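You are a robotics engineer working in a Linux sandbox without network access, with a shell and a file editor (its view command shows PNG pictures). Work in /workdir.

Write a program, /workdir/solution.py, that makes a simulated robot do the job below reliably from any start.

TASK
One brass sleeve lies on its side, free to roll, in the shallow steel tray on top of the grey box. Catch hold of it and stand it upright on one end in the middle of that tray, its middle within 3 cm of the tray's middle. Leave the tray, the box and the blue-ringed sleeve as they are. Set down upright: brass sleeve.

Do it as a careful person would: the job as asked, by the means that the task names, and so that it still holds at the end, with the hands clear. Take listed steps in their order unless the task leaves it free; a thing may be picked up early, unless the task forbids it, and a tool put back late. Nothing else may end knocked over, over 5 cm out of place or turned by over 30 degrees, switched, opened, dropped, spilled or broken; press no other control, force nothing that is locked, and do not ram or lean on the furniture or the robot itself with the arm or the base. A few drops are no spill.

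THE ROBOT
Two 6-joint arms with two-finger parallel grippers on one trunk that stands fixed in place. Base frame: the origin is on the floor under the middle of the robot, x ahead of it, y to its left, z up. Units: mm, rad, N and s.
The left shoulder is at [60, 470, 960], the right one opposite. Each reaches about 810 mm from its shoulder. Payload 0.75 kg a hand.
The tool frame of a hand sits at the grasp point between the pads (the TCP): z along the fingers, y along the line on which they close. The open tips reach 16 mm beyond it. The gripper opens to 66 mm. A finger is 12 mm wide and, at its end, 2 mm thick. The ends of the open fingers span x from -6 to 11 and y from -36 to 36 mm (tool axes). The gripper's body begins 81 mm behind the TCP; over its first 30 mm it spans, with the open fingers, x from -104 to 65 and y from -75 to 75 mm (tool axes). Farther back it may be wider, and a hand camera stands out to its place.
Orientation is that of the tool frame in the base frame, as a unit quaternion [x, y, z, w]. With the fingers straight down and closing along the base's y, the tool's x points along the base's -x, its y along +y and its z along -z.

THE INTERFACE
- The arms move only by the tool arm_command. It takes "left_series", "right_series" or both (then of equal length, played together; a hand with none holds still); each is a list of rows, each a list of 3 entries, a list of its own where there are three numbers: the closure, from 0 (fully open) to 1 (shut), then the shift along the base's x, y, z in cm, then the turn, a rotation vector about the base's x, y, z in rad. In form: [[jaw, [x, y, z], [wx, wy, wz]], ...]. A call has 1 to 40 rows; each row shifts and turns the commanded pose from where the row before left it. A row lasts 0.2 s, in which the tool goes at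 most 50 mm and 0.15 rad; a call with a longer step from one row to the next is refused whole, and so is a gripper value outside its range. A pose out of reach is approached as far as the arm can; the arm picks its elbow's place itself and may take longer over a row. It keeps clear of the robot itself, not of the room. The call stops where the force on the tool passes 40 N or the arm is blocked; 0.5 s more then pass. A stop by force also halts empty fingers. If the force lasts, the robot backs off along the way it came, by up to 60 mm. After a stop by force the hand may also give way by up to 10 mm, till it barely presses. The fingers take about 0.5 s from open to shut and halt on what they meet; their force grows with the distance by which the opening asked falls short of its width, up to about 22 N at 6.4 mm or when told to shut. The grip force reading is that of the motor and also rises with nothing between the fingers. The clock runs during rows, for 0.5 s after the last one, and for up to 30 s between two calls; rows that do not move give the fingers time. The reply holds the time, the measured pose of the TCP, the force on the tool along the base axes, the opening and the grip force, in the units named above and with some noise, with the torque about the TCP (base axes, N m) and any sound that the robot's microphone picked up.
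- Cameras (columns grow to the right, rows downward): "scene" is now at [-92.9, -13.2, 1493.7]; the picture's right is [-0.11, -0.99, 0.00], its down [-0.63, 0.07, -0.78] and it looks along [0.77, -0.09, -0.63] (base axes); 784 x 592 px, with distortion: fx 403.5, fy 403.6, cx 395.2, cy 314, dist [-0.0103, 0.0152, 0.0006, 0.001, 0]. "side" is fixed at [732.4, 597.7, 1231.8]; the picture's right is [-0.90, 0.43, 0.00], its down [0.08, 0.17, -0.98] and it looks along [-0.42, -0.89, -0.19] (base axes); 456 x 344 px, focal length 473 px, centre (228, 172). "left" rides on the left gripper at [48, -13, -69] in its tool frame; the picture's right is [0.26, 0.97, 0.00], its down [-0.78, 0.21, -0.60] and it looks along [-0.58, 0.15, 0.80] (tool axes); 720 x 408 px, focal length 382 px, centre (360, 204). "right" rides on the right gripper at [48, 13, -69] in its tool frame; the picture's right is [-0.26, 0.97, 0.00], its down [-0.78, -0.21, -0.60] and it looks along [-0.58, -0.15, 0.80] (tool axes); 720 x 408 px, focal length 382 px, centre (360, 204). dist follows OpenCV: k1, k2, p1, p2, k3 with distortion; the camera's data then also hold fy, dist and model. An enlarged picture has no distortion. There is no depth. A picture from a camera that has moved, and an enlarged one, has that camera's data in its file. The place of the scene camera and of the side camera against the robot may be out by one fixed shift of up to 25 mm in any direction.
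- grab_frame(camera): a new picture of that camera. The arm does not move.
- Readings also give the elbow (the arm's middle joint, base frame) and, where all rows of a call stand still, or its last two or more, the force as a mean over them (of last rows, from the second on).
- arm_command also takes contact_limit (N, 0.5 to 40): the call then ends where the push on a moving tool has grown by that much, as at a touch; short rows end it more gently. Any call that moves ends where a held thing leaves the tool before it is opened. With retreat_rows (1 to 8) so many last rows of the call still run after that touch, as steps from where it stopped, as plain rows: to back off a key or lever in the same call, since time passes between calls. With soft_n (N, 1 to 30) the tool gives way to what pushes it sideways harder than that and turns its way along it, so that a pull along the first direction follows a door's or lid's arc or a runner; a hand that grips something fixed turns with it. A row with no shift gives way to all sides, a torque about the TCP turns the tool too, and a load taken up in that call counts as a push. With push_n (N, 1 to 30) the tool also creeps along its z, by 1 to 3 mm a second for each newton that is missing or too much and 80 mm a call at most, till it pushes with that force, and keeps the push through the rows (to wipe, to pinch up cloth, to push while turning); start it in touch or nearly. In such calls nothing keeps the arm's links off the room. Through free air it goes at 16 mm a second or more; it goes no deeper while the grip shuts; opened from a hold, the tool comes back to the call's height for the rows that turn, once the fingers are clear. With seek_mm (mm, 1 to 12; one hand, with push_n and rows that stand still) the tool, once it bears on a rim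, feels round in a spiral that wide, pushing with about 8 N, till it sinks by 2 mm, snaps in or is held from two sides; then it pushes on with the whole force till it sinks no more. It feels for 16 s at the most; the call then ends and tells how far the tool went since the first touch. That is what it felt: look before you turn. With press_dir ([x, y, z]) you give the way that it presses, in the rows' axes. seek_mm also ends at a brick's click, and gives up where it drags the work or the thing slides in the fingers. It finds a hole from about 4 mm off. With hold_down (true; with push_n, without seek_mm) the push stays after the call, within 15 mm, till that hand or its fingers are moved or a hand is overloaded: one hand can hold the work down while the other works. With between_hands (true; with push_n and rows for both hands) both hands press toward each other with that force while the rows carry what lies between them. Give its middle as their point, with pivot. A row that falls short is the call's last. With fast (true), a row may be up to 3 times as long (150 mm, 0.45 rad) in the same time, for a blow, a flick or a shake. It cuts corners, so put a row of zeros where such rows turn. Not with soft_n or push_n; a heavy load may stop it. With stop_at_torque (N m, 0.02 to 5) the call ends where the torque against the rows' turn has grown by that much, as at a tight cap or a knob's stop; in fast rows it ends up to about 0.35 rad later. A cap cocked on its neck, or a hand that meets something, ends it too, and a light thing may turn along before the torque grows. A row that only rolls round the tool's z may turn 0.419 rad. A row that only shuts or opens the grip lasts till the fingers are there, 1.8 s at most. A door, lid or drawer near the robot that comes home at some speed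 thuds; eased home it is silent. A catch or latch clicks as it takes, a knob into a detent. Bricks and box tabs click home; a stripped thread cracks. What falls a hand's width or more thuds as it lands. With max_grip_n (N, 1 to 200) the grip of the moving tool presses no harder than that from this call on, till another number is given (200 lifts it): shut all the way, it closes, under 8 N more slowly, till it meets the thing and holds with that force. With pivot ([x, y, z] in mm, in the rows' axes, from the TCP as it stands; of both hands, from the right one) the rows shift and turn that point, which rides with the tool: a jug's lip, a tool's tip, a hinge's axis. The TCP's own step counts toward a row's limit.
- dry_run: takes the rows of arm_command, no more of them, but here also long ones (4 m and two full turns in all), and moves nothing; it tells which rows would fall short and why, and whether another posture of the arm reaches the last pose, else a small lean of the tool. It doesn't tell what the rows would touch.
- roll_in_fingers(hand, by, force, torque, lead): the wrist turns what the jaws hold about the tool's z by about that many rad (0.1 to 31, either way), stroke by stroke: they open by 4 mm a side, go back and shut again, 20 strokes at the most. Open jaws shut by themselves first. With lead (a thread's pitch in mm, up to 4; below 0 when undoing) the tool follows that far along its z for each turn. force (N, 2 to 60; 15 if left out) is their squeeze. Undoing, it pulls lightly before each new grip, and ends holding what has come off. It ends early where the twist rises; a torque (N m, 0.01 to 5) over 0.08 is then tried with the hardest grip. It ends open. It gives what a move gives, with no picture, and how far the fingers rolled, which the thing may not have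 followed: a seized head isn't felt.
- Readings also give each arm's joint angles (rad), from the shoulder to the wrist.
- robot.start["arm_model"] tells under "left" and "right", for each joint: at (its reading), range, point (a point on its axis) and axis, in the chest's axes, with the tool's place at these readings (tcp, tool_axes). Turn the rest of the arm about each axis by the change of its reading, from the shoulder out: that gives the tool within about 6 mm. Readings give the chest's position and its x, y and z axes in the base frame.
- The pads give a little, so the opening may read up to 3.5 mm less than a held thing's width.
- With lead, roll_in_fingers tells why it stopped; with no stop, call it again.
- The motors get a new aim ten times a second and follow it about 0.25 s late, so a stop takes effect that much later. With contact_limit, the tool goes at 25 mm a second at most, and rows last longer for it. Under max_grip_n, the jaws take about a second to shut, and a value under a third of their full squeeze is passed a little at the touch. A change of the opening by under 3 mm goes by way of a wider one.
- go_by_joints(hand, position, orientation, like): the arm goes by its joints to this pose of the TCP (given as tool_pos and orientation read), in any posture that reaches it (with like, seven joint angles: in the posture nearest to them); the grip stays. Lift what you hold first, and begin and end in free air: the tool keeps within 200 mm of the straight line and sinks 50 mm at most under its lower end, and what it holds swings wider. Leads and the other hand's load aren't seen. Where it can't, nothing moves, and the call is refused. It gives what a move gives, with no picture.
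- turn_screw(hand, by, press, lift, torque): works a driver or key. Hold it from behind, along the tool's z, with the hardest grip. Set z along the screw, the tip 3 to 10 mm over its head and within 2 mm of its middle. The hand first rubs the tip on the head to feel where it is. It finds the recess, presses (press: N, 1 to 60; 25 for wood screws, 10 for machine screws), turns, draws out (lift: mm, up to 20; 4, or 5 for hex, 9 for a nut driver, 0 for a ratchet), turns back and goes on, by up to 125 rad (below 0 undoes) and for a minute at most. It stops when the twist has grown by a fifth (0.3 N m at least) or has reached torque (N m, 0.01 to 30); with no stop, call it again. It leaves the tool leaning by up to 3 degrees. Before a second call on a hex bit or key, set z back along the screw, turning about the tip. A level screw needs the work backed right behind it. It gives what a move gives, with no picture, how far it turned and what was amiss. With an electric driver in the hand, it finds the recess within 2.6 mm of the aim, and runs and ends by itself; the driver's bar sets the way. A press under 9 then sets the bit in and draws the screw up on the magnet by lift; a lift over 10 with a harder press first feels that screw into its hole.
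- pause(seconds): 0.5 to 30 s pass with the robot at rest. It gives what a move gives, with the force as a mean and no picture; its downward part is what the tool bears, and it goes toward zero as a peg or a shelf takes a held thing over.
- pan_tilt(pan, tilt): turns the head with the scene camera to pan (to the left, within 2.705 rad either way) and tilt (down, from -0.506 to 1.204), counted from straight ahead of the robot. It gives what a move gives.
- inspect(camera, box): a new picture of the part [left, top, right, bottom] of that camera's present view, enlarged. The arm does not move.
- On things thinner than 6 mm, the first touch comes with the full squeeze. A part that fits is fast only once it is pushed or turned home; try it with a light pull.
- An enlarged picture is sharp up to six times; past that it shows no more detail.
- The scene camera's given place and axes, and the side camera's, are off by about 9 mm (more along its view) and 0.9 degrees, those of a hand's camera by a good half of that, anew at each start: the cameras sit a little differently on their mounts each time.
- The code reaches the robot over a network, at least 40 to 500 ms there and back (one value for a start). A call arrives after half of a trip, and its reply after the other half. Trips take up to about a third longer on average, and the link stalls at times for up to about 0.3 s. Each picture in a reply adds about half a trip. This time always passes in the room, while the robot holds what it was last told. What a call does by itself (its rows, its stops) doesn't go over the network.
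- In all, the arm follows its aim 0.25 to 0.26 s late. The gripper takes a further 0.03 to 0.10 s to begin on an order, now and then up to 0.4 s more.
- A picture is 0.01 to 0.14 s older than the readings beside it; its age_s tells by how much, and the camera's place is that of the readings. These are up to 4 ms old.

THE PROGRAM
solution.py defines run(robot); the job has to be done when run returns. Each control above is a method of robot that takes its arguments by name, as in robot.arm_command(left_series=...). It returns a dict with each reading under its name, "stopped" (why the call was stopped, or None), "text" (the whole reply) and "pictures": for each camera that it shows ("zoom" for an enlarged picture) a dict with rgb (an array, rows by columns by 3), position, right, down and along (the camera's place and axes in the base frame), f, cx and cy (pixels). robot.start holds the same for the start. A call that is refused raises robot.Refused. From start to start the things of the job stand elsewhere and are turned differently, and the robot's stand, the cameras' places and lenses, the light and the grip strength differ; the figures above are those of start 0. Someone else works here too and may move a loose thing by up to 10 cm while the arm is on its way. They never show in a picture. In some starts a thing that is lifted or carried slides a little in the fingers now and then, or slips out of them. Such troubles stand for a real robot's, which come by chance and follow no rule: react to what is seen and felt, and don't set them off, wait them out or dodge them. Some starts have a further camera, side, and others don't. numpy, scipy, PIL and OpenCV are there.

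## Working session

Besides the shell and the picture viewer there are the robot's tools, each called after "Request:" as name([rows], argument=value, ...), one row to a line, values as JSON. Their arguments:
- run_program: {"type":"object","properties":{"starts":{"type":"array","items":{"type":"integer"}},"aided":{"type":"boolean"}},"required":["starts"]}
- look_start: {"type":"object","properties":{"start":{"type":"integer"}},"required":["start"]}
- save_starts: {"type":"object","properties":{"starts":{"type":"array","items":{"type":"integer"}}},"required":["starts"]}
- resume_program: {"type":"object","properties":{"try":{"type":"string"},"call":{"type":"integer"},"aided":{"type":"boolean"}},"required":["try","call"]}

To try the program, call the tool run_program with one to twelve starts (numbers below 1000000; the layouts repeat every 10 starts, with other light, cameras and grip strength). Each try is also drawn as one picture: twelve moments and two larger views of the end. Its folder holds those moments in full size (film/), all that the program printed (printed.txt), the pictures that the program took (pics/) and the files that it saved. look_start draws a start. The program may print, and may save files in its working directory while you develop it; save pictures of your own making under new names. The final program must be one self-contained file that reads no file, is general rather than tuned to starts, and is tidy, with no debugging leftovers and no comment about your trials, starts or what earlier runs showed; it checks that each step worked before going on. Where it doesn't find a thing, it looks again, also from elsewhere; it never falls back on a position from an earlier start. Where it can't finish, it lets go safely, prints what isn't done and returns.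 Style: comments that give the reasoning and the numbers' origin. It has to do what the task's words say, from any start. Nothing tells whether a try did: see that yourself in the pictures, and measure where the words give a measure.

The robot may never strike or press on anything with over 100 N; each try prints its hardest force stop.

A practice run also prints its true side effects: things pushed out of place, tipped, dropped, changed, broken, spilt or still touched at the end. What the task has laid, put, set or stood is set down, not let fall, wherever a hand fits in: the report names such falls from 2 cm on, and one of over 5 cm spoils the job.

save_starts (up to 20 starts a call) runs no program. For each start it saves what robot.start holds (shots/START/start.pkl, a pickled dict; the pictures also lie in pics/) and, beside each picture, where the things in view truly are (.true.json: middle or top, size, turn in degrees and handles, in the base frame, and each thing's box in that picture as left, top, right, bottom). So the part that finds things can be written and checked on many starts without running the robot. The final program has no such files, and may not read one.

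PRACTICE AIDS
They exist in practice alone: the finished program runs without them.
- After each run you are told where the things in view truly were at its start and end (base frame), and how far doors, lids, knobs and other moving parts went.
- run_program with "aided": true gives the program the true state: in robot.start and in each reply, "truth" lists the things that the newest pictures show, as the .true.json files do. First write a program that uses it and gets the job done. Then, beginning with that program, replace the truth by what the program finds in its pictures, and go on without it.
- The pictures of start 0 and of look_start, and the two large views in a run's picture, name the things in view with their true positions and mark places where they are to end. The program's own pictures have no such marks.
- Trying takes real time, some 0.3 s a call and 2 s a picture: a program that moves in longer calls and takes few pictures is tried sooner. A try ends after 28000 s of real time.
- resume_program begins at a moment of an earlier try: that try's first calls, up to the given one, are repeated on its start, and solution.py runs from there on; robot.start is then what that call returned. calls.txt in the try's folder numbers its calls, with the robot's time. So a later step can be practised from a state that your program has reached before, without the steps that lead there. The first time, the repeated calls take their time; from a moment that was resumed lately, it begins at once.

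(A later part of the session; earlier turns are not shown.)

Request:
run_program(starts=[0,1], aided=true)

```text
start 0: the program ran to its end; ended at 17 s after 12 calls; force stops 0; side effects: none; picture: runs/002_start0/film.png
truly, at the start (base frame, mm): brass sleeve middle [515.0, 19.0, 1010.0], turned -90.0 degrees; blank tray top [570.0, 19.0, 983.0], turned -90.0 degrees; steel tray middle [570.0, 19.0, 990.0], turned -90.0 degrees; box lid middle [570.0, 19.0, 967.0], turned 0.0 degrees; shipping box middle [570.0, 19.0, 911.0], turned 0.0 degrees
truly, at the end (base frame, mm): brass sleeve middle [515.0, 19.0, 1010.0], turned -90.0 degrees; blank tray top [570.0, 19.0, 983.0], turned -90.0 degrees; steel tray middle [570.0, 19.0, 990.0], turned -90.0 degrees; box lid middle [570.0, 19.0, 967.0], turned 0.0 degrees
0, 959.9], 'chest axes': [[1.0, 0.0, 0.0], [0.0, 1.0, 0.0], [0.0, 0.0, 1.0]], 'head pan, tilt': [0.002, 0.679], 'truth': [{'name': 'brass sleeve', 'centre': [515.0, 19.0, 1010.0], 'size': [53.0, 53.0, 67.0], 'yaw': -90.0, 'tilt': 90, 'foot_top_z': [983.0, 1037.0]}, {'name': 'blank tray', 'top': [570.0, 19.0, 983.0], 'size': [209.0, 184.0], 'yaw': -90.0}, {'name': 'steel tray', 'centre': [570.0, 19.0, 990.0], 'size': [215.0, 190.0, 22.0], 'yaw': -90.0, 'tilt': 0, 'foot_top_z': [979.0, 1001.0]}, {'name': 'box lid', 'centre': [570.0, 19.0, 967.0], 'size': [300.0, 220.0, 24.0], 'yaw': 0.0, 'tilt': 0, 'foot_top_z': [956.0, 979.0]}]} []
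{'stopped': None, 'text': '3.92 times; it has an f, cx and cy of its own', '3.92 times; it has an f, cx and cy of its own': '', 'truth': [{'name': 'brass sleeve', 'centre': [515.0, 19.0, 1010.0], 'size': [53.0, 53.0, 67.0], 'yaw': -90.0, 'tilt': 90, 'foot_top_z': [983.0, 1037.0]}, {'name': 'blank tray', 'top': [570.0, 19.0, 983.0], 'size': [209.0, 184.0], 'yaw': -90.0}, {'name': 'steel tray', 'centre': [570.0, 19.0, 990.0], 'size': [215.0, 190.0, 22.0], 'yaw': -90.0, 'tilt': 0, 'foot_top_z': [979.0, 1001.0]}, {'name': 'box lid', 'centre': [570.0, 19.0, 967.0], 'size': [300.0, 220.0, 24.0], 'yaw': 0.0, 'tilt': 0, 'foot_top_z': [956.0, 979.0]}]} {'zoom': {'position': array([-9.1900e+01,  2.0000e-01,  1.4941e+03]), 'right': array([ 0.0011, -1.    ,  0.    ]), 'down': array([-6.284e-01, -7.000e-04, -7.779e-01]), 'along': array([ 0.7779,  0.0008, -0.6284]), 'f': 1579.8, 'cx': 404.8, 'cy': 330.9, 'age_s': 0.024, 'rgb': (591, 784, 3)}}
{'stopped': None, 'text': 'left hand would fall short: row 1, 2, 3 (row 1: joint 5 at its end (1 is at the shoulder); short by 174.0 mm and 0.0 rad; no clear posture reaches the last pose from here)', 'left hand would fall short': 'row 1, 2, 3 (row 1: joint 5 at its end (1 is at the shoulder); short by 174.0 mm and 0.0 rad; no clear posture reaches the last pose from here)', 'truth': [{'name': 'brass sleeve', 'centre': [515.0, 19.0, 1010.0], 'size': [53.0, 53.0, 67.0], 'yaw': -90.0, 'tilt': 90, 'foot_top_z': [983.0, 1037.0]}, {'name': 'blank tray', 'top': [570.0, 19.0, 983.0], 'size': [209.0, 184.0], 'yaw': -90.0}, {'name': 'steel tray', 'centre': [570.0, 19.0, 990.0], 'size': [215.0, 190.0, 22.0], 'yaw': -90.0, 'tilt': 0, 'foot_top_z': [979.0, 1001.0]}, {'name': 'box lid', 'centre': [570.0, 19.0, 967.0], 'size': [300.0, 220.0, 24.0], 'yaw': 0.0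, 'tilt': 0, 'foot_top_z': [956.0, 979.0]}], 'pictures': {}}

start 1: the program ran to its end; ended at 16 s after 12 calls; force stops 0; side effects: none; picture: runs/002_start1/film.png
truly, at the start (base frame, mm): brass sleeve middle [434.0, 0.0, 1010.0], turned -90.0 degrees; blank tray top [489.0, 0.0, 983.0], turned -90.0 degrees; steel tray middle [489.0, 0.0, 990.0], turned -90.0 degrees; box lid middle [489.0, 0.0, 967.0], turned 0.0 degrees; shipping box middle [489.0, 0.0, 911.0], turned 0.0 degrees
truly, at the end (base frame, mm): brass sleeve middle [434.0, 0.0, 1010.0], turned -90.0 degrees; blank tray top [489.0, 0.0, 983.0], turned -90.0 degrees; steel tray middle [489.0, 0.0, 990.0], turned -90.0 degrees; box lid middle [489.0, 0.0, 967.0], turned 0.0 degrees; shipping box middle [489.0, 0.0, 911.0], turned 0.0 degrees
90.0], 'size': [215.0, 190.0, 22.0], 'yaw': -90.0, 'tilt': 0, 'foot_top_z': [979.0, 1001.0]}, {'name': 'box lid', 'centre': [489.0, 0.0, 967.0], 'size': [300.0, 220.0, 24.0], 'yaw': 0.0, 'tilt': 0, 'foot_top_z': [956.0, 979.0]}, {'name': 'shipping box', 'centre': [489.0, 0.0, 911.0], 'size': [291.0, 211.0, 122.0], 'yaw': 0.0, 'tilt': 0, 'foot_top_z': [850.0, 972.0]}]} []
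{'stopped': None, 'text': '3.92 times; it has an f, cx and cy of its own', '3.92 times; it has an f, cx and cy of its own': '', 'truth': [{'name': 'brass sleeve', 'centre': [434.0, 0.0, 1010.0], 'size': [53.0, 53.0, 67.0], 'yaw': -90.0, 'tilt': 90, 'foot_top_z': [983.0, 1037.0]}, {'name': 'blank tray', 'top': [489.0, 0.0, 983.0], 'size': [209.0, 184.0], 'yaw': -90.0}, {'name': 'steel tray', 'centre': [489.0, 0.0, 990.0], 'size': [215.0, 190.0, 22.0], 'yaw': -90.0, 'tilt': 0, 'foot_top_z': [979.0, 1001.0]}, {'name': 'box lid', 'centre': [489.0, 0.0, 967.0], 'size': [300.0, 220.0, 24.0], 'yaw': 0.0, 'tilt': 0, 'foot_top_z': [956.0, 979.0]}, {'name': 'shipping box', 'centre': [489.0, 0.0, 911.0], 'size': [291.0, 211.0, 122.0], 'yaw': 0.0, 'tilt': 0, 'foot_top_z': [850.0, 972.0]}]} {'zoom': {'position': array([-9.1900e+01,  2.0000e-01,  1.4942e+03]), 'right': array([ 0.0014, -1.    ,  0.    ]), 'down': array([-0.6287, -0.0009, -0.7777]), 'along': array([ 0.7777,  0.0011, -0.6287]), 'f': 1447.4, 'cx': 404.8, 'cy': 331.1, 'age_s': 0.086, 'rgb': (591, 784, 3)}}
{'stopped': None, 'text': 'left hand would fall short: row 1, 2, 3 (row 1: joint 5 at its end (1 is at the shoulder); short by 155.0 mm and 0.0 rad; no clear posture reaches the last pose from here)', 'left hand would fall short': 'row 1, 2, 3 (row 1: joint 5 at its end (1 is at the shoulder); short by 155.0 mm and 0.0 rad; no clear posture reaches the last pose from here)', 'truth': [{'name': 'brass sleeve', 'centre': [434.0, 0.0, 1010.0], 'size': [53.0, 53.0, 67.0], 'yaw': -90.0, 'tilt': 90, 'foot_top_z': [983.0, 1037.0]}, {'name': 'blank tray', 'top': [489.0, 0.0, 983.0], 'size': [209.0, 184.0], 'yaw': -90.0}, {'name': 'steel tray', 'centre': [489.0, 0.0, 990.0], 'size': [215.0, 190.0, 22.0], 'yaw': -90.0, 'tilt': 0,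 'foot_top_z': [979.0, 1001.0]}, {'name': 'box lid', 'centre': [489.0, 0.0, 967.0], 'size': [300.0, 220.0, 24.0], 'yaw': 0.0, 'tilt': 0, 'foot_top_z': [956.0, 979.0]}, {'name': 'shipping box', 'centre': [489.0, 0.0, 911.0], 'size': [291.0, 211.0, 122.0], 'yaw': 0.0, 'tilt': 0, 'foot_top_z': [850.0, 972.0]}], 'pictures': {}}
```

```bash
cd /workdir; ls -R runs/002_start0; cut -c1-700 runs/002_start0/printed.txt; cat runs/002_start0/calls.txt
```

```text
runs/002_start0:
calls.txt
film
film.png
pics
printed.txt
solution.py

runs/002_start0/film:
00_0s.png
01_0s.png
02_0s.png
03_2s.png
04_2s.png
05_5s.png
06_5s.png
07_8s.png
08_8s.png
09_15s.png
10_15s.png
11_17s.png

runs/002_start0/pics:
000_left.json
000_left.png
000_right.json
000_right.png
000_scene.json
000_scene.png
000_side.json
000_side.png
001_scene.json
001_scene.png
003_scene.json
003_scene.png
005_scene.json
005_scene.png
007_scene.json
007_scene.png
012_zoom.json
012_zoom.png
[{'name': 'brass sleeve', 'centre': [515.0, 19.0, 1010.0], 'size': [53.0, 53.0, 67.0], 'yaw': -90.0, 'tilt': 90, 'foot_top_z': [983.0, 1037.0]}, {'name': 'blank tray', 'top': [570.0, 19.0, 983.0], 'size': [209.0, 184.0], 'yaw': -90.0}, {'name': 'steel tray', 'centre': [570.0, 19.0, 990.0], 'size': [215.0, 190.0, 22.0], 'yaw': -90.0, 'tilt': 0, 'foot_top_z': [979.0, 1001.0]}, {'name': 'box lid', 'centre': [570.0, 19.0, 967.0], 'size': [300.0, 220.0, 24.0], 'yaw': 0.0, 'tilt': 0, 'foot_top_z': [956.0, 979.0]}, {'name': 'shipping box', 'centre': [570.0, 19.0, 911.0], 'size': [291.0, 211.0, 122.0], 'yaw': 0.0, 'tilt': 0, 'foot_top_z': [850.0, 972.0]}]
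['Refused', '__class__', '__delattr__', '__dict__', '__dir__', '__doc__', '__eq__', '__firstlineno__', '__format__', '__ge__', '__getattr__', '__getattribute__', '__getstate__', '__gt__', '__hash__', '__init__', '__init_subclass__', '__le__', '__lt__', '__module__', '__ne__', '__new__', '__reduce__', '__reduce_ex__', '__repr__', '__setattr__', '__sizeof__', '__static_attributes__', '__str__', '__subclasshook__', '__weakref__', '_answer', '_n', 'start']
None {'name': 'brass sleeve', 'centre': [515.0, 19.0, 1010.0], 'size': [53.0, 53.0, 67.0], 'yaw': -90.0, 'tilt': 90, 'foot_top_z': [983.0, 1037.0]}
{'stopped': None, 'text': 'taken', 'taken': '', 'truth': [{'name': 'brass sleeve', 'centre': [515.0, 19.0, 1010.0], 'size': [53.0, 53.0, 67.0], 'yaw': -90.0, 'tilt': 90, 'foot_top_z': [983.0, 1037.0]}, {'name': 'blank tray', 'top': [570.0, 19.0, 983.0], 'size': [209.0, 184.0], 'yaw': -90.0}, {'name': 'steel tray', 'centre': [570.0, 19.0, 990.0], 'size': [215.0, 190.0, 22.0], 'yaw': -90.0, 'tilt': 0, 'foot_top_z': [979.0, 1001.0]}, {'name': 'box lid', 'centre': [570.0, 19.0, 967.0], 'size': [300.0, 220.0, 24.0], 'yaw': 0.0, 'tilt': 0, 'foot_top_z': [956.0, 979.0]}, {'name': 'shipping box', 'centre': [570.0, 19.0, 911.0], 'size': [291.0, 211.0, 122.0], 'yaw': 0.0, 'tilt': 0, 'foot_top_z': [850
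None {'name': 'brass sleeve', 'centre': [515.0, 19.0, 1010.0], 'size': [53.0, 53.0, 67.0], 'yaw': -90.0, 'tilt': 90, 'foot_top_z': [983.0, 1037.0]}
None {'name': 'brass sleeve', 'centre': [515.0, 19.0, 1010.0], 'size': [53.0, 53.0, 67.0], 'yaw': -90.0, 'tilt': 90, 'foot_top_z': [983.0, 1037.0]}
None {'name': 'brass sleeve', 'centre': [515.0, 19.0, 1010.0], 'size': [53.0, 53.0, 67.0], 'yaw': -90.0, 'tilt': 90, 'foot_top_z': [983.0, 1037.0]}
{'stopped': None, 'text': 'time: 12.9\nleft_tool_pos: [266.2, 115.1, 1115.5]\nleft_orientation: [0.001, 1.0, 0.004, -0.004]\nleft_ft_force: [-2.7, 1.1, -1.0]\nleft_mean force: [-1.32, 1.77, -1.8]\nleft_wrist_torque: [-0.05, -0.08, 0.05]\nleft_opening: 65.9\nleft_grip_force: 0.0\nleft_joint angles: [1.044, 0.216, 0.0, 1.103, 0.003, 1.834, 1.042]\nleft_elbow: [122.0, 364.0, 1239.8]\nright_tool_pos: [263.7, -119.9, 1142.5]\nright_orientation: [-0.001, 1.0, -0.005, -0.002]\nright_ft_force: [-0.9, -0.7, -2.1]\nright_mean force: [-0.76, -1.47, -1.48]\nright_wrist_torque: [0.11, -0.01, 0.0]\nright_opening: 65.9\nright_grip_force: 0.0\nright_joint angles: [1.044, 0.229, 0.0, 0.99, 0.0, 1.936, 1.04]\
{'stopped': None, 'text': "time: 14.7\nleft_tool_pos: [269.7, 262.3, 1140.5]\nleft_orientation: [0.002, 1.0, 0.003, -0.006]\nleft_ft_force: [9.3, -10.0, 8.5]\nleft_wrist_torque: [-0.3, -0.2, 0.04]\nleft_opening: 65.9\nleft_grip_force: 0.0\nleft_joint angles: [0.778, -0.173, 0.0, 1.492, 0.005, 1.836, 0.775]\nleft_elbow: [65.0, 464.9, 1265.9]\nright_tool_pos: [267.3, -264.7, 1166.4]\nright_orientation: [-0.001, 1.0, -0.004, -0.004]\nright_ft_force: [8.0, 8.6, 8.6]\nright_wrist_torque: [0.28, -0.31, -0.06]\nright_opening: 65.9\nright_grip_force: 0.1\nright_joint angles: [0.78, -0.159, 0.0, 1.388, 0.0, 1.925, 0.778]\nright_elbow: [68.1, -461.9, 1266.0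]\nleft joints allow a turn about the tool's 
{'stopped': None, 'text': 'time: 16.1\nleft_tool_pos: [269.5, 263.1, 1140.3]\nleft_orientation: [0.001, 1.0, 0.004, -0.007]\nleft_ft_force: [9.0, -10.0, 6.0]\nleft_wrist_torque: [-0.27, -0.25, -0.01]\nleft_opening: 65.9\nleft_grip_force: 0.1\nleft_joint angles: [0.775, -0.173, 0.0, 1.494, 0.005, 1.836, 0.773]\nleft_elbow: [65.0, 464.9, 1265.9]\nright_tool_pos: [267.4, -266.2, 1166.0]\nright_orientation: [0.0, 1.0, -0.005, -0.004]\nright_ft_force: [8.6, 10.0, 8.8]\nright_wrist_torque: [0.22, -0.38, -0.05]\nright_opening: 65.9\nright_grip_force: 0.0\nright_joint angles: [0.778, -0.161, 0.0, 1.391, 0.0, 1.925, 0.777]\nright_elbow: [68.1, -461.9, 1266.0]\nchest position: [0.0, 0.0, 959.9]\nchest
{'stopped': None, 'text': '3.92 times; it has an f, cx and cy of its own', '3.92 times; it has an f, cx and cy of its own': '', 'truth': [{'name': 'brass sleeve', 'centre': [515.0, 19.0, 1010.0], 'size': [53.0, 53.0, 67.0], 'yaw': -90.0, 'tilt': 90, 'foot_top_z': [983.0, 1037.0]}, {'name': 'blank tray', 'top': [570.0, 19.0, 983.0], 'size': [209.0, 184.0], 'yaw': -90.0}, {'name': 'steel tray', 'centre': [570.0, 19.0, 990.0], 'size': [215.0, 190.0, 22.0], 'yaw': -90.0, 'tilt': 0, 'foot_top_z': [979.0, 1001.0]}, {'name': 'box lid', 'centre': [570.0, 19.0, 967.0], 'size': [300.0, 220.0, 24.0], 'yaw': 0.0, 'tilt': 0, 'foot_top_z': [956.0, 979.0]}]} {'zoom': {'position': array([-9.1900e+01,  2.000
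{'stopped': None, 'text': 'left hand would fall short: row 1, 2, 3 (row 1: joint 5 at its end (1 is at the shoulder); short by 174.0 mm and 0.0 rad; no clear posture reaches the last pose from here)', 'left hand would fall short': 'row 1, 2, 3 (row 1: joint 5 at its end (1 is at the shoulder); short by 174.0 mm and 0.0 rad; no clear posture reaches the last pose from here)', 'truth': [{'name': 'brass sleeve', 'centre': [515.0, 19.0, 1010.0], 'size': [53.0, 53.0, 67.0], 'yaw': -90.0, 'tilt': 90, 'foot_top_z': [983.0, 1037.0]}, {'name': 'blank tray', 'top': [570.0, 19.0, 983.0], 'size': [209.0, 184.0], 'yaw': -90.0}, {'name': 'steel tray', 'centre': [570.0, 19.0, 990.0], 'size': [215.0, 190.0,
1 0.2 s grab_frame
2 1.7 s pause
3 2.0 s grab_frame
4 4.4 s pause
5 4.7 s grab_frame
6 8.2 s pause
7 8.5 s grab_frame
8 12.9 s pause
9 14.7 s arm_command
10 16.1 s pan_tilt
11 16.4 s inspect
12 16.8 s dry_run
```

View /workdir/runs/002_start0/film.png

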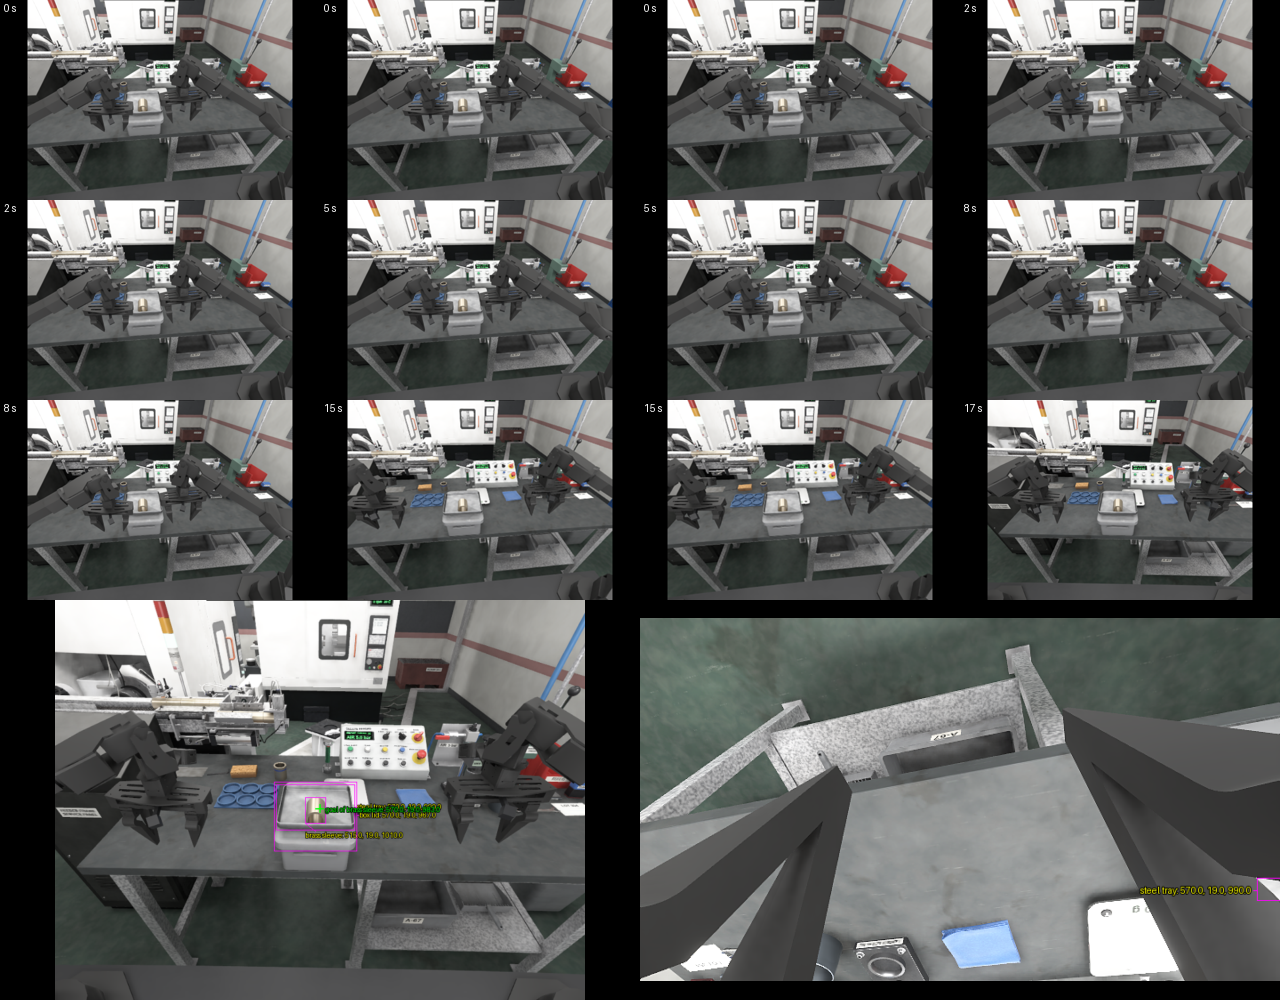

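View /workdir/runs/002_start0/pics/012_zoom.png

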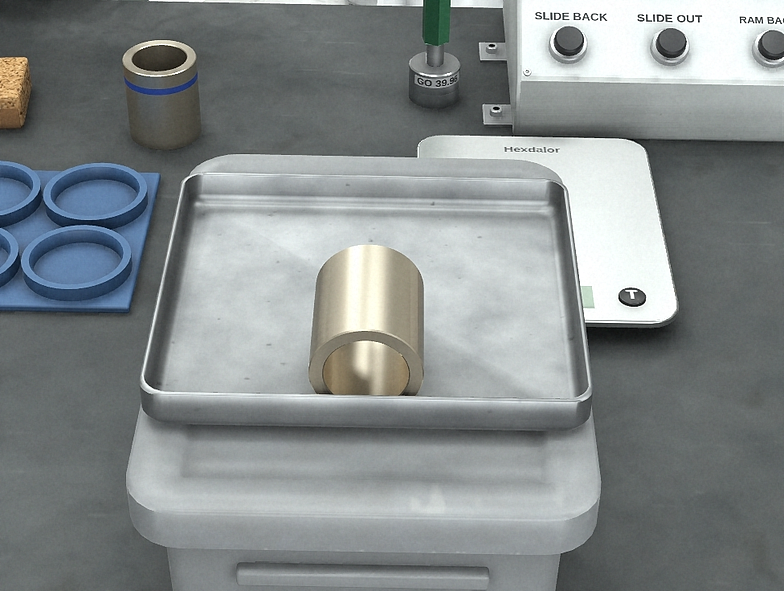

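```bash
cd /workdir; sed -n 9p runs/002_start0/printed.txt | cut -c1-2500
```

```text
{'stopped': None, 'text': "time: 14.7\nleft_tool_pos: [269.7, 262.3, 1140.5]\nleft_orientation: [0.002, 1.0, 0.003, -0.006]\nleft_ft_force: [9.3, -10.0, 8.5]\nleft_wrist_torque: [-0.3, -0.2, 0.04]\nleft_opening: 65.9\nleft_grip_force: 0.0\nleft_joint angles: [0.778, -0.173, 0.0, 1.492, 0.005, 1.836, 0.775]\nleft_elbow: [65.0, 464.9, 1265.9]\nright_tool_pos: [267.3, -264.7, 1166.4]\nright_orientation: [-0.001, 1.0, -0.004, -0.004]\nright_ft_force: [8.0, 8.6, 8.6]\nright_wrist_torque: [0.28, -0.31, -0.06]\nright_opening: 65.9\nright_grip_force: 0.1\nright_joint angles: [0.78, -0.159, 0.0, 1.388, 0.0, 1.925, 0.778]\nright_elbow: [68.1, -461.9, 1266.0]\nleft joints allow a turn about the tool's z of: [3.84, -2.269]\nright joints allow a turn about the tool's z of: [2.269, -3.84]\nchest position: [0.0, 0.0, 959.9]\nchest axes: [[1.0, 0.0, 0.0], [0.0, 1.0, 0.0], [0.0, 0.0, 1.0]]\nhead pan, tilt: [-0.115, 0.682]", 'time': 14.7, 'left_tool_pos': [269.7, 262.3, 1140.5], 'left_orientation': [0.002, 1.0, 0.003, -0.006], 'left_ft_force': [9.3, -10.0, 8.5], 'left_wrist_torque': [-0.3, -0.2, 0.04], 'left_opening': 65.9, 'left_grip_force': 0.0, 'left_joint angles': [0.778, -0.173, 0.0, 1.492, 0.005, 1.836, 0.775], 'left_elbow': [65.0, 464.9, 1265.9], 'right_tool_pos': [267.3, -264.7, 1166.4], 'right_orientation': [-0.001, 1.0, -0.004, -0.004], 'right_ft_force': [8.0, 8.6, 8.6], 'right_wrist_torque': [0.28, -0.31, -0.06], 'right_opening': 65.9, 'right_grip_force': 0.1, 'right_joint angles': [0.78, -0.159, 0.0, 1.388, 0.0, 1.925, 0.778], 'right_elbow': [68.1, -461.9, 1266.0], "left joints allow a turn about the tool's z of": [3.84, -2.269], "right joints allow a turn about the tool's z of": [2.269, -3.84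], 'chest position': [0.0, 0.0, 959.9], 'chest axes': [[1.0, 0.0, 0.0], [0.0, 1.0, 0.0], [0.0, 0.0, 1.0]], 'head pan, tilt': [-0.115, 0.682], 'truth': [{'name': 'brass sleeve', 'centre': [515.0, 19.0, 1010.0], 'size': [53.0, 53.0, 67.0], 'yaw': -90.0, 'tilt': 90, 'foot_top_z': [983.0, 1037.0]}, {'name': 'blank tray', 'top': [570.0, 19.0, 983.0], 'size': [209.0, 184.0], 'yaw': -90.0}, {'name': 'steel tray', 'centre': [570.0, 19.0, 990.0], 'size': [215.0, 190.0, 22.0], 'yaw': -90.0, 'tilt': 0, 'foot_top_z': [979.0, 1001.0]}, {'name': 'box lid', 'centre': [570.0, 19.0, 967.0], 'size': [300.0, 220.0, 24.0], 'yaw': 0.0, 'tilt': 0, 'foot_top_z': [956.0, 979.0]}]} []
```

```bash
cd /workdir; python3 -c "
from PIL import Image
W=Image.new('RGB',(456*3,344*3))
for j,i in enumerate([1,2,3,5,6,7,12,13,16]):
    im=Image.open(f'shots/{i}/pics/000_side.png'); print(im.size); W.paste(im.resize((456,344)),((j%3)*456,(j//3)*344))
W.save('pics/m2.png')
"
cat > solution.py <<'E'
import numpy as np
def proj(c,P):
    d=np.array(P)-c['position']; z=d@c['along']
    return np.array([c['cx']+c['f']*(d@c['right'])/z,c['cy']+c['f']*(d@c['down'])/z]),z
def run(robot):
    s=robot.start
    for cam in('side','scene'):
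      for h in('left','right'):
        c=s['pictures'][cam]
        p,z=proj(c,np.array(s[h+'_tool_pos'])+[0,0,90])
        w=170*c['f']/z
        H,W=c['rgb'].shape[:2]
        try: robot.inspect(camera=cam,box=[int(max(0,p[0]-w)),int(max(0,p[1]-w)),int(min(W,p[0]+w)),int(min(H,p[1]+w))])
        except robot.Refused as e: print(e)
E
```

```text
(456, 344)
(456, 344)
(456, 344)
(456, 344)
(456, 344)
(456, 344)
(456, 344)
(456, 344)
(456, 344)
```

View /workdir/pics/m2.png

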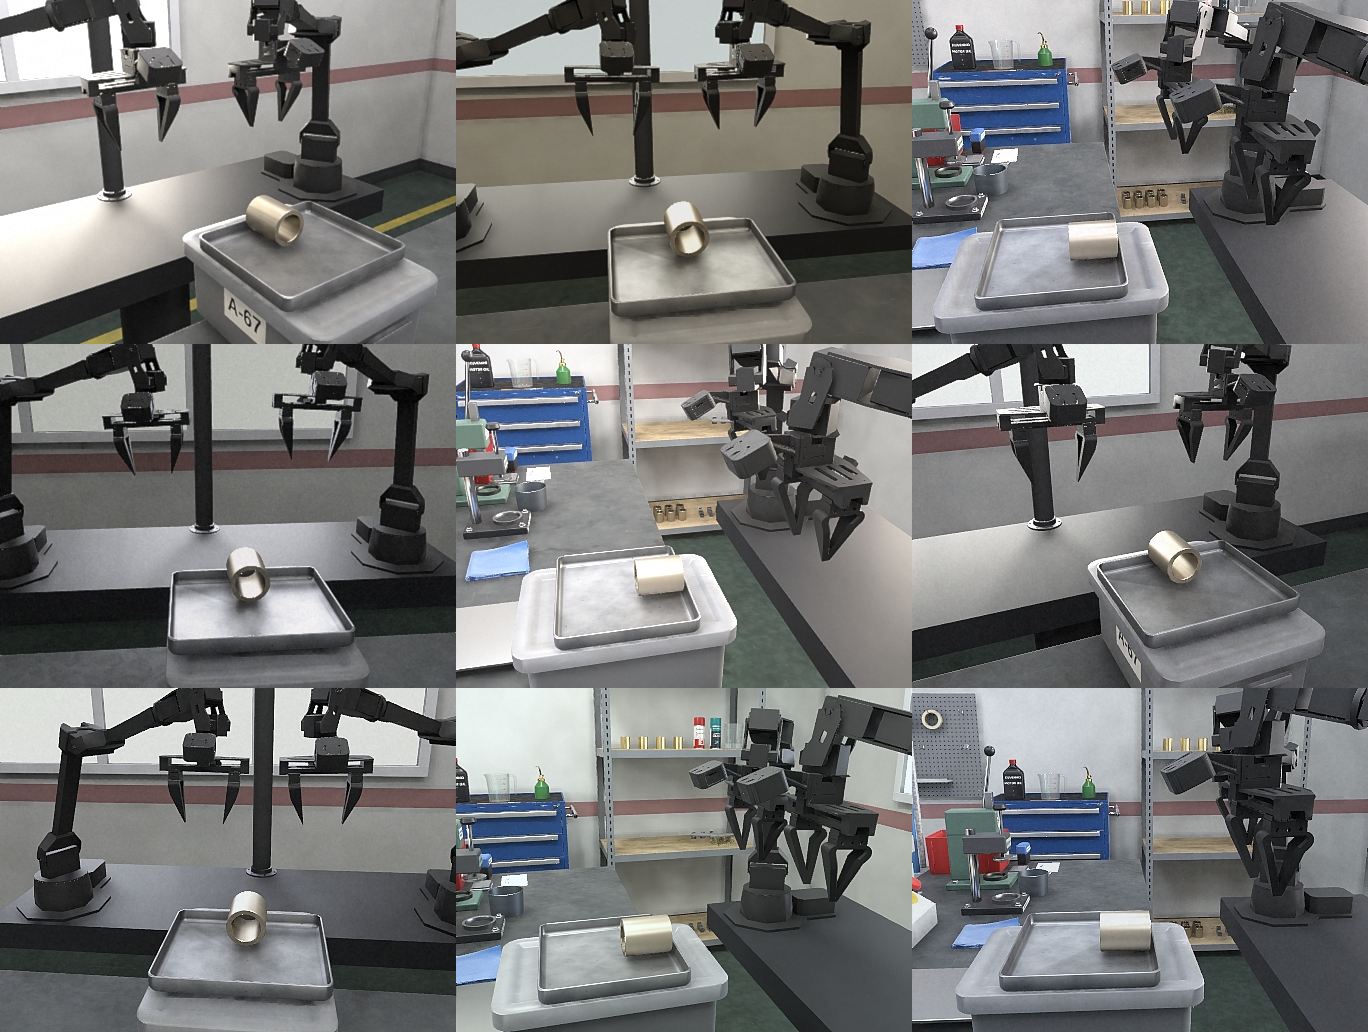

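Request:
run_program(starts=[16,0,2], aided=true)

```text
start 16: the program ran to its end; ended at 1 s after 4 calls; force stops 0; side effects: none; picture: runs/003_start16/film.png
truly, at the start (base frame, mm): brass sleeve middle [465.0, 63.0, 1010.0], turned -90.0 degrees; blank tray top [520.0, 63.0, 983.0], turned -90.0 degrees; steel tray middle [520.0, 63.0, 990.0], turned -90.0 degrees; box lid middle [520.0, 63.0, 967.0], turned 0.0 degrees; shipping box middle [520.0, 63.0, 911.0], turned 0.0 degrees
truly, at the end (base frame, mm): brass sleeve middle [465.0, 63.0, 1010.0], turned -90.0 degrees; blank tray top [520.0, 63.0, 983.0], turned -90.0 degrees; steel tray middle [520.0, 63.0, 990.0], turned -90.0 degrees; box lid middle [520.0, 63.0, 967.0], turned 0.0 degrees; shipping box middle [520.0, 63.0, 911.0], turned 0.0 degrees

start 0: the program ran to its end; ended at 2 s after 4 calls; force stops 0; side effects: none; picture: runs/003_start0/film.png
truly, at the start (base frame, mm): brass sleeve middle [515.0, 19.0, 1010.0], turned -90.0 degrees; blank tray top [570.0, 19.0, 983.0], turned -90.0 degrees; steel tray middle [570.0, 19.0, 990.0], turned -90.0 degrees; box lid middle [570.0, 19.0, 967.0], turned 0.0 degrees; shipping box middle [570.0, 19.0, 911.0], turned 0.0 degrees
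truly, at the end (base frame, mm): brass sleeve middle [515.0, 19.0, 1010.0], turned -90.0 degrees; blank tray top [570.0, 19.0, 983.0], turned -90.0 degrees; steel tray middle [570.0, 19.0, 990.0], turned -90.0 degrees; box lid middle [570.0, 19.0, 967.0], turned 0.0 degrees; shipping box middle [570.0, 19.0, 911.0], turned 0.0 degrees

start 2: the program ran to its end; ended at 1 s after 4 calls; force stops 0; side effects: none; picture: runs/003_start2/film.png
truly, at the start (base frame, mm): brass sleeve middle [465.0, 6.0, 1010.0], turned -90.0 degrees; blank tray top [520.0, 6.0, 983.0], turned -90.0 degrees; steel tray middle [520.0, 6.0, 990.0], turned -90.0 degrees; box lid middle [520.0, 6.0, 967.0], turned 0.0 degrees; shipping box middle [520.0, 6.0, 911.0], turned 0.0 degrees
truly, at the end (base frame, mm): brass sleeve middle [465.0, 6.0, 1010.0], turned -90.0 degrees; blank tray top [520.0, 6.0, 983.0], turned -90.0 degrees; steel tray middle [520.0, 6.0, 990.0], turned -90.0 degrees; box lid middle [520.0, 6.0, 967.0], turned 0.0 degrees; shipping box middle [520.0, 6.0, 911.0], turned 0.0 degrees
```

```bash
cd /workdir; cat > mont.py <<'E'
import sys
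from PIL import Image, ImageDraw
out,cols,w=sys.argv[1],int(sys.argv[2]),int(sys.argv[3]); fs=sys.argv[4:]
ims=[Image.open(f).convert('RGB') for f in fs]
ims=[i.resize((w,int(i.size[1]*w/i.size[0])),Image.LANCZOS) for i in ims]
rows=[ims[k:k+cols] for k in range(0,len(ims),cols)]
W=Image.new('RGB',(w*cols,sum(max(i.size[1] for i in r) for r in rows))); y=0;k=0
for r in rows:
    for j,i in enumerate(r):
        ImageDraw.Draw(i).text((3,3),fs[k].replace('runs/','').replace('pics/',''),fill=(255,255,0)); k+=1
        W.paste(i,(j*w,y))
    y+=max(i.size[1] for i in r)
W.save(out)
E
python3 mont.py pics/m3.png 3 520 runs/003_start16/pics/00[1-3]_zoom.png runs/003_start2/pics/00[1-2]_zoom.png runs/003_start0/pics/002_zoom.png
```

```text
(no output)
```

View /workdir/pics/m3.png

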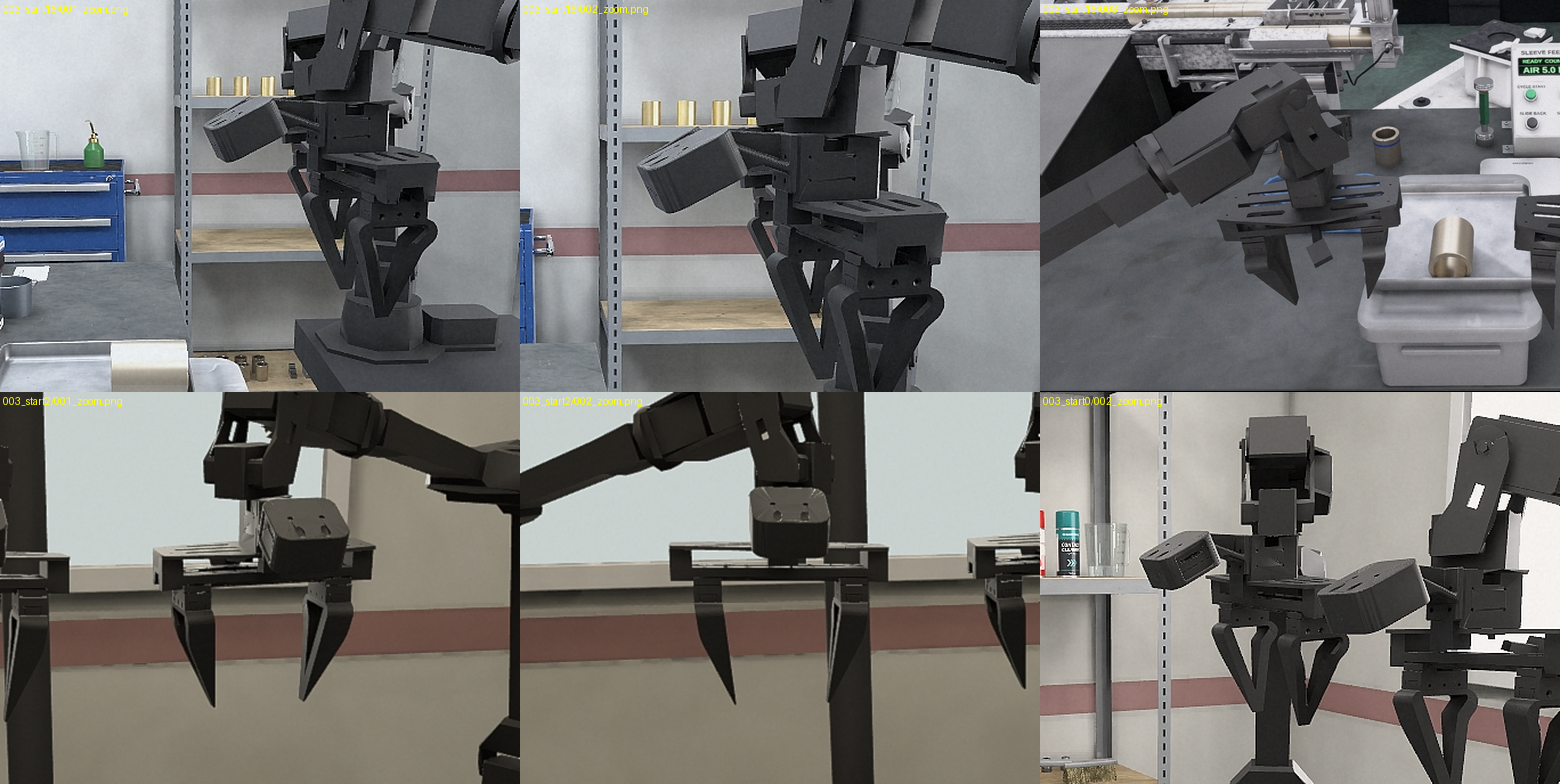

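```bash
cd /workdir; cat > kin.py <<'E'
import numpy as np
from scipy.spatial.transform import Rotation as Rot
import cv2
def rot(v): return cv2.Rodrigues(np.asarray(v,float))[0]
def rotvec(R): return Rot.from_matrix(R).as_rotvec()
def unit(v): v=np.asarray(v,float); return v/np.linalg.norm(v)
UP=np.array([0,0,1.])
class Chain:
    def __init__(s,start,side):
        m=start['arm_model'][side]
        s.used=[i for i,a in enumerate(m['axis']) if np.linalg.norm(a)>.5]
        C=np.array(start['chest axes']).T; o=np.array(start['chest position'])
        s.at=np.array(m['at'])[s.used]; s.lim=np.array(m['range'])[s.used]
        s.pt=np.array(m['point'])[s.used]@C.T+o; s.ax=np.array(m['axis'])[s.used]@C.T
        s.tcp=C@m['tcp']+o; s.R=C@np.array(m['tool_axes']).T
    def fk(s,q):
        R=np.eye(3);t=np.zeros(3);P=[];A=[]
        for p,a,d in zip(s.pt,s.ax,q-s.at):
            P.append(R@p+t);A.append(R@a)
            r=rot(a*d); t=t+R@(p-r@p); R=R@r
        p=R@s.tcp+t;A=np.array(A)
        return p,R@s.R,np.vstack([np.cross(A,p-np.array(P)).T,200*A.T])
    def ik(s,p,R,q):
        q=np.array(q,float)
        for _ in range(40):
            p0,R0,J=s.fk(q); e=np.r_[p-p0,200*rotvec(R@R0.T)]
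            if np.linalg.norm(e)<.5: return q
            d=np.linalg.solve(J.T@J+25*np.eye(6),J.T@e); q+=d*min(1,.5/np.abs(d).max())
        return None
def pick_R(a,al,phi,up=1):
    d=rot(a*phi)@-UP; z=np.cos(al)*a+np.sin(al)*d; x=up*(np.sin(al)*a-np.cos(al)*d)
    return np.c_[x,np.cross(z,x),z]
E
python3 -c "
from kin import *
import pickle
np.set_printoptions(precision=2,suppress=True)
s=pickle.load(open('shots/0/start.pkl','rb'))
c=Chain(s,'left')
for P in([515,19,1010],[515,19,1130],[415,69,1010],[434,0,1010],[615,19,1010],[615,0,1070],[470,19,1230]):
  for al in(40,45,55):
    for phi in(0,-15,15):
      q=c.ik(np.array(P,float),pick_R(np.array([1.,0,0]),np.radians(al),np.radians(phi),-1),c.at)
      print(P,al,phi,q)
"
```

```text
[515, 19, 1010] 40 0 [ 0.98  0.72  0.87 -0.79  1.11  1.18]
[515, 19, 1010] 40 -15 [ 0.94  0.6   1.11 -0.77  0.85  1.42]
[515, 19, 1010] 40 15 [ 1.01  0.9   0.55 -0.85  1.38  0.92]
[515, 19, 1010] 45 0 [ 0.96  0.76  0.76 -0.67  1.19  1.08]
[515, 19, 1010] 45 -15 [ 0.92  0.61  1.04 -0.62  0.89  1.28]
[515, 19, 1010] 45 15 None
[515, 19, 1010] 55 0 [ 0.92  0.93  0.36 -0.48  1.46  0.88]
[515, 19, 1010] 55 -15 [ 0.88  0.66  0.88 -0.36  1.04  1.05]
[515, 19, 1010] 55 15 None
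[515, 19, 1130] 40 0 None
[515, 19, 1130] 40 -15 [ 0.94  0.66  0.6  -0.6   1.2   1.09]
[515, 19, 1130] 40 15 None
[515, 19, 1130] 45 0 None
[515, 19, 1130] 45 -15 [ 0.92  0.75  0.38 -0.48  1.34  0.98]
[515, 19, 1130] 45 15 None
[515, 19, 1130] 55 0 None
[515, 19, 1130] 55 -15 None
[515, 19, 1130] 55 15 None
[415, 69, 1010] 40 0 [ 1.1   0.36  1.49 -0.92  1.04  1.49]
[415, 69, 1010] 40 -15 [ 1.07  0.27  1.64 -0.96  0.81  1.73]
[415, 69, 1010] 40 15 [ 1.14  0.46  1.34 -0.93  1.26  1.28]
[415, 69, 1010] 45 0 [ 1.08  0.36  1.44 -0.79  1.07  1.38]
[415, 69, 1010] 45 -15 [ 1.04  0.26  1.6  -0.8   0.81  1.58]
[415, 69, 1010] 45 15 [ 1.12  0.48  1.26 -0.83  1.31  1.2 ]
[415, 69, 1010] 55 0 [ 1.03  0.39  1.31 -0.57  1.16  1.19]
[415, 69, 1010] 55 -15 [ 0.98  0.27  1.51 -0.49  0.86  1.29]
[415, 69, 1010] 55 15 [ 1.07  0.54  1.1  -0.66  1.43  1.06]
[434, 0, 1010] 40 0 [ 1.13  0.61  1.07 -0.85  1.17  1.36]
[434, 0, 1010] 40 -15 [ 1.1   0.5   1.28 -0.87  0.91  1.62]
[434, 0, 1010] 40 15 [ 1.16  0.76  0.82 -0.89  1.41  1.11]
[434, 0, 1010] 45 0 [ 1.11  0.63  0.99 -0.74  1.21  1.27]
[434, 0, 1010] 45 -15 [ 1.08  0.5   1.23 -0.73  0.93  1.49]
[434, 0, 1010] 45 15 [ 1.14  0.81  0.69 -0.8   1.49  1.03]
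[434, 0, 1010] 55 0 [ 1.07  0.69  0.81 -0.54  1.35  1.11]
[434, 0, 1010] 55 -15 [ 1.03  0.52  1.13 -0.47  1.    1.26]
[434, 0, 1010] 55 15 None
[615, 19, 1010] 40 0 None
[615, 19, 1010] 40 -15 [ 0.8   1.03  0.31 -0.52  1.06  1.  ]
[615, 19, 1010] 40 15 None
[615, 19, 1010] 45 0 None
[615, 19, 1010] 45 -15 None
[615, 19, 1010] 45 15 None
[615, 19, 1010] 55 0 None
[615, 19, 1010] 55 -15 None
[615, 19, 1010] 55 15 None
[615, 0, 1070] 40 0 None
[615, 0, 1070] 40 -15 None
[615, 0, 1070] 40 15 None
[615, 0, 1070] 45 0 None
[615, 0, 1070] 45 -15 None
[615, 0, 1070] 45 15 None
[615, 0, 1070] 55 0 None
[615, 0, 1070] 55 -15 None
[615, 0, 1070] 55 15 None
[470, 19, 1230] 40 0 None
[470, 19, 1230] 40 -15 None
[470, 19, 1230] 40 15 None
[470, 19, 1230] 45 0 None
[470, 19, 1230] 45 -15 None
[470, 19, 1230] 45 15 None
[470, 19, 1230] 55 0 None
[470, 19, 1230] 55 -15 None
[470, 19, 1230] 55 15 None
```

```bash
cd /workdir; cat kin.py > solution.py; cat >> solution.py <<'E'
import pickle
np.set_printoptions(precision=1,suppress=True,linewidth=200)
LOG=[]
class Arm:
    def __init__(s,robot,side):
        s.robot=robot;s.side=side;s.r=robot.start;s.chain=Chain(robot.start,side);s.jaw=0
        s.cp,s.cR=s.pose()
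    def pose(s): return np.array(s.r[s.side+'_tool_pos']),Rot.from_quat(s.r[s.side+'_orientation']).as_matrix()
    def go(s,p,R,step=20,turn=.12,tag='',rest=0,**kw):
        d=p-s.cp;w=rotvec(R@s.cR.T)
        n=int(max(1,np.ceil(np.linalg.norm(d)/step),np.ceil(np.linalg.norm(w)/turn)))
        rows=[[s.jaw,(d/n/10).tolist(),(w/n).tolist()]]*n+[[s.jaw,[0,0,0],[0,0,0]]]*rest
        for k in range(0,len(rows),40):
            s.r=s.robot.arm_command(**{s.side+'_series':rows[k:k+40]},**kw)
        s.cp,s.cR=np.array(p,float),R
        q,Q=s.pose()
        print(tag,'t',s.r['time'],'cmd',p,'err',q-p,np.degrees(rotvec(Q@R.T)),'F',s.r[s.side+'_ft_force'],s.r.get(s.side+'_mean force'),'T',s.r[s.side+'_wrist_torque'],'open',s.r[s.side+'_opening'],s.r[s.side+'_grip_force'],s.r[s.side+'_joint angles'],s.r['stopped'],[(t['centre'],t['yaw'],t['tilt']) for t in s.r['truth'] if t['name']=='brass sleeve'],[l for l in s.r['text'].split('\n') if 'sound' in l or 'hear' in l])
    def snap(s,tag):
        r=s.robot.grab_frame(camera=s.side)
        LOG.append((tag,r['pictures'][s.side],r['truth'],{k:v for k,v in s.r.items() if k!='pictures'}))
def proj(c,P):
    d=np.array(P)-c['position']; z=d@c['along']
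    return np.array([c['cx']+c['f']*(d@c['right'])/z,c['cy']+c['f']*(d@c['down'])/z]),z
def run(robot):
    T=lambda r,n:[t for t in r['truth'] if t['name']==n][0]
    tray=np.array(T(robot.start,'blank tray')['top'])
    arms={h:Arm(robot,h) for h in('left','right')}
    for h,a in arms.items(): a.go(np.array([270,290*(1 if h=='left' else -1),1140.]),a.cR,40)
    robot.pan_tilt(pan=0,tilt=.68)
    cam=robot.grab_frame(camera='scene')['pictures']['scene']
    def zoom(tag):
        p,z=proj(cam,tray+[0,0,15]);w=180*cam['f']/z
        r=robot.inspect(camera='scene',box=[int(p[0]-w),int(p[1]-.75*w),int(p[0]+w),int(p[1]+.75*w)])
        LOG.append((tag,r['pictures']['zoom'],r['truth'],None))
        if 'side' in robot.start['pictures']:
            c=robot.start['pictures']['side'];p,z=proj(c,tray+[-40,0,45]);w=180*c['f']/z
            robot.inspect(camera='side',box=[int(max(0,p[0]-w)),int(max(0,p[1]-.75*w)),int(min(456,p[0]+w)),int(min(344,p[1]+.75*w))])
        return r
    r=zoom('s0')
    arm=arms['left' if tray[1]>=0 else 'right']; sg=1 if arm.side=='left' else -1
    al=np.radians(44);phi=np.radians(-10*sg)
    Rn=pick_R(np.array([1.,0,0]),al,phi,-1)
    arm.go(np.array([380,230*sg,1130.]),Rn,40,tag='pitch')
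    for k in(1,2): arm.go(arm.cp,Rn@rot([0,0,sg*np.pi/2*k]),tag='roll',turn=.14)
    for k in range(3):
        t=T(r,'brass sleeve');c=np.array(t['centre']);y=np.radians(t['yaw']+90);a=np.array([np.cos(y),np.sin(y),0])
        if a[0]<0:a=-a
        R=pick_R(a,al,phi,1); g=c-4*a+4*UP
        arm.go(g+70*UP-35*a,R,tag='pre',rest=2);arm.snap('pre')
        r=robot.grab_frame(camera='scene')
        try:
            if np.linalg.norm(np.array(T(r,'brass sleeve')['centre'])-c)<3:break
        except IndexError: print('not seen');break
    arm.go(g+40*UP-12*a,R,10,tag='pre2',rest=2);arm.snap('pre2')
    arm.go(g-(arm.pose()[0]-arm.cp),R,6,tag='down',rest=2);arm.snap('down');zoom('sdown')
    arm.jaw=1;arm.go(arm.cp,R,tag='shut',rest=2);arm.snap('shut')
    arm.go(arm.cp+30*UP,R,6,tag='lift',rest=2);arm.snap('lift')
    sh=arm.chain.pt[1];h=unit((tray-sh)*[1,1,0]);R1=pick_R(h,np.pi/2-al,0,-1)
    top=tray+62*UP
    Rb=R1@rot([0,0,np.pi]);w=rotvec(Rb@R.T);p0=arm.cp
    for k in(1,2,3,4):
        arm.go(p0+(top-p0)*k/4,rot(w*k/4)@R@rot([0,0,-sg*np.pi*k/4]),tag='turn')
        if k==2: arm.snap('mid');zoom('smid')
    arm.snap('top');zoom('stop')
    for k in range(12):
        arm.go(arm.cp-3*UP,R1,3,tag='lower',rest=2)
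    arm.snap('set');zoom('sset')
    arm.go(arm.cp+6*UP,R1,3,tag='ease',rest=2)
    arm.jaw=0;arm.go(arm.cp,R1,tag='open',rest=2);arm.snap('open')
    arm.go(arm.cp-80*R1[:,2],R1,10,tag='back');arm.snap('back')
    arm.go(np.array([380,260*sg,1130.]),R1,30,tag='away')
    zoom('send')
    pickle.dump(LOG,open('log.pkl','wb'))
E
```

```text
(no output)
```

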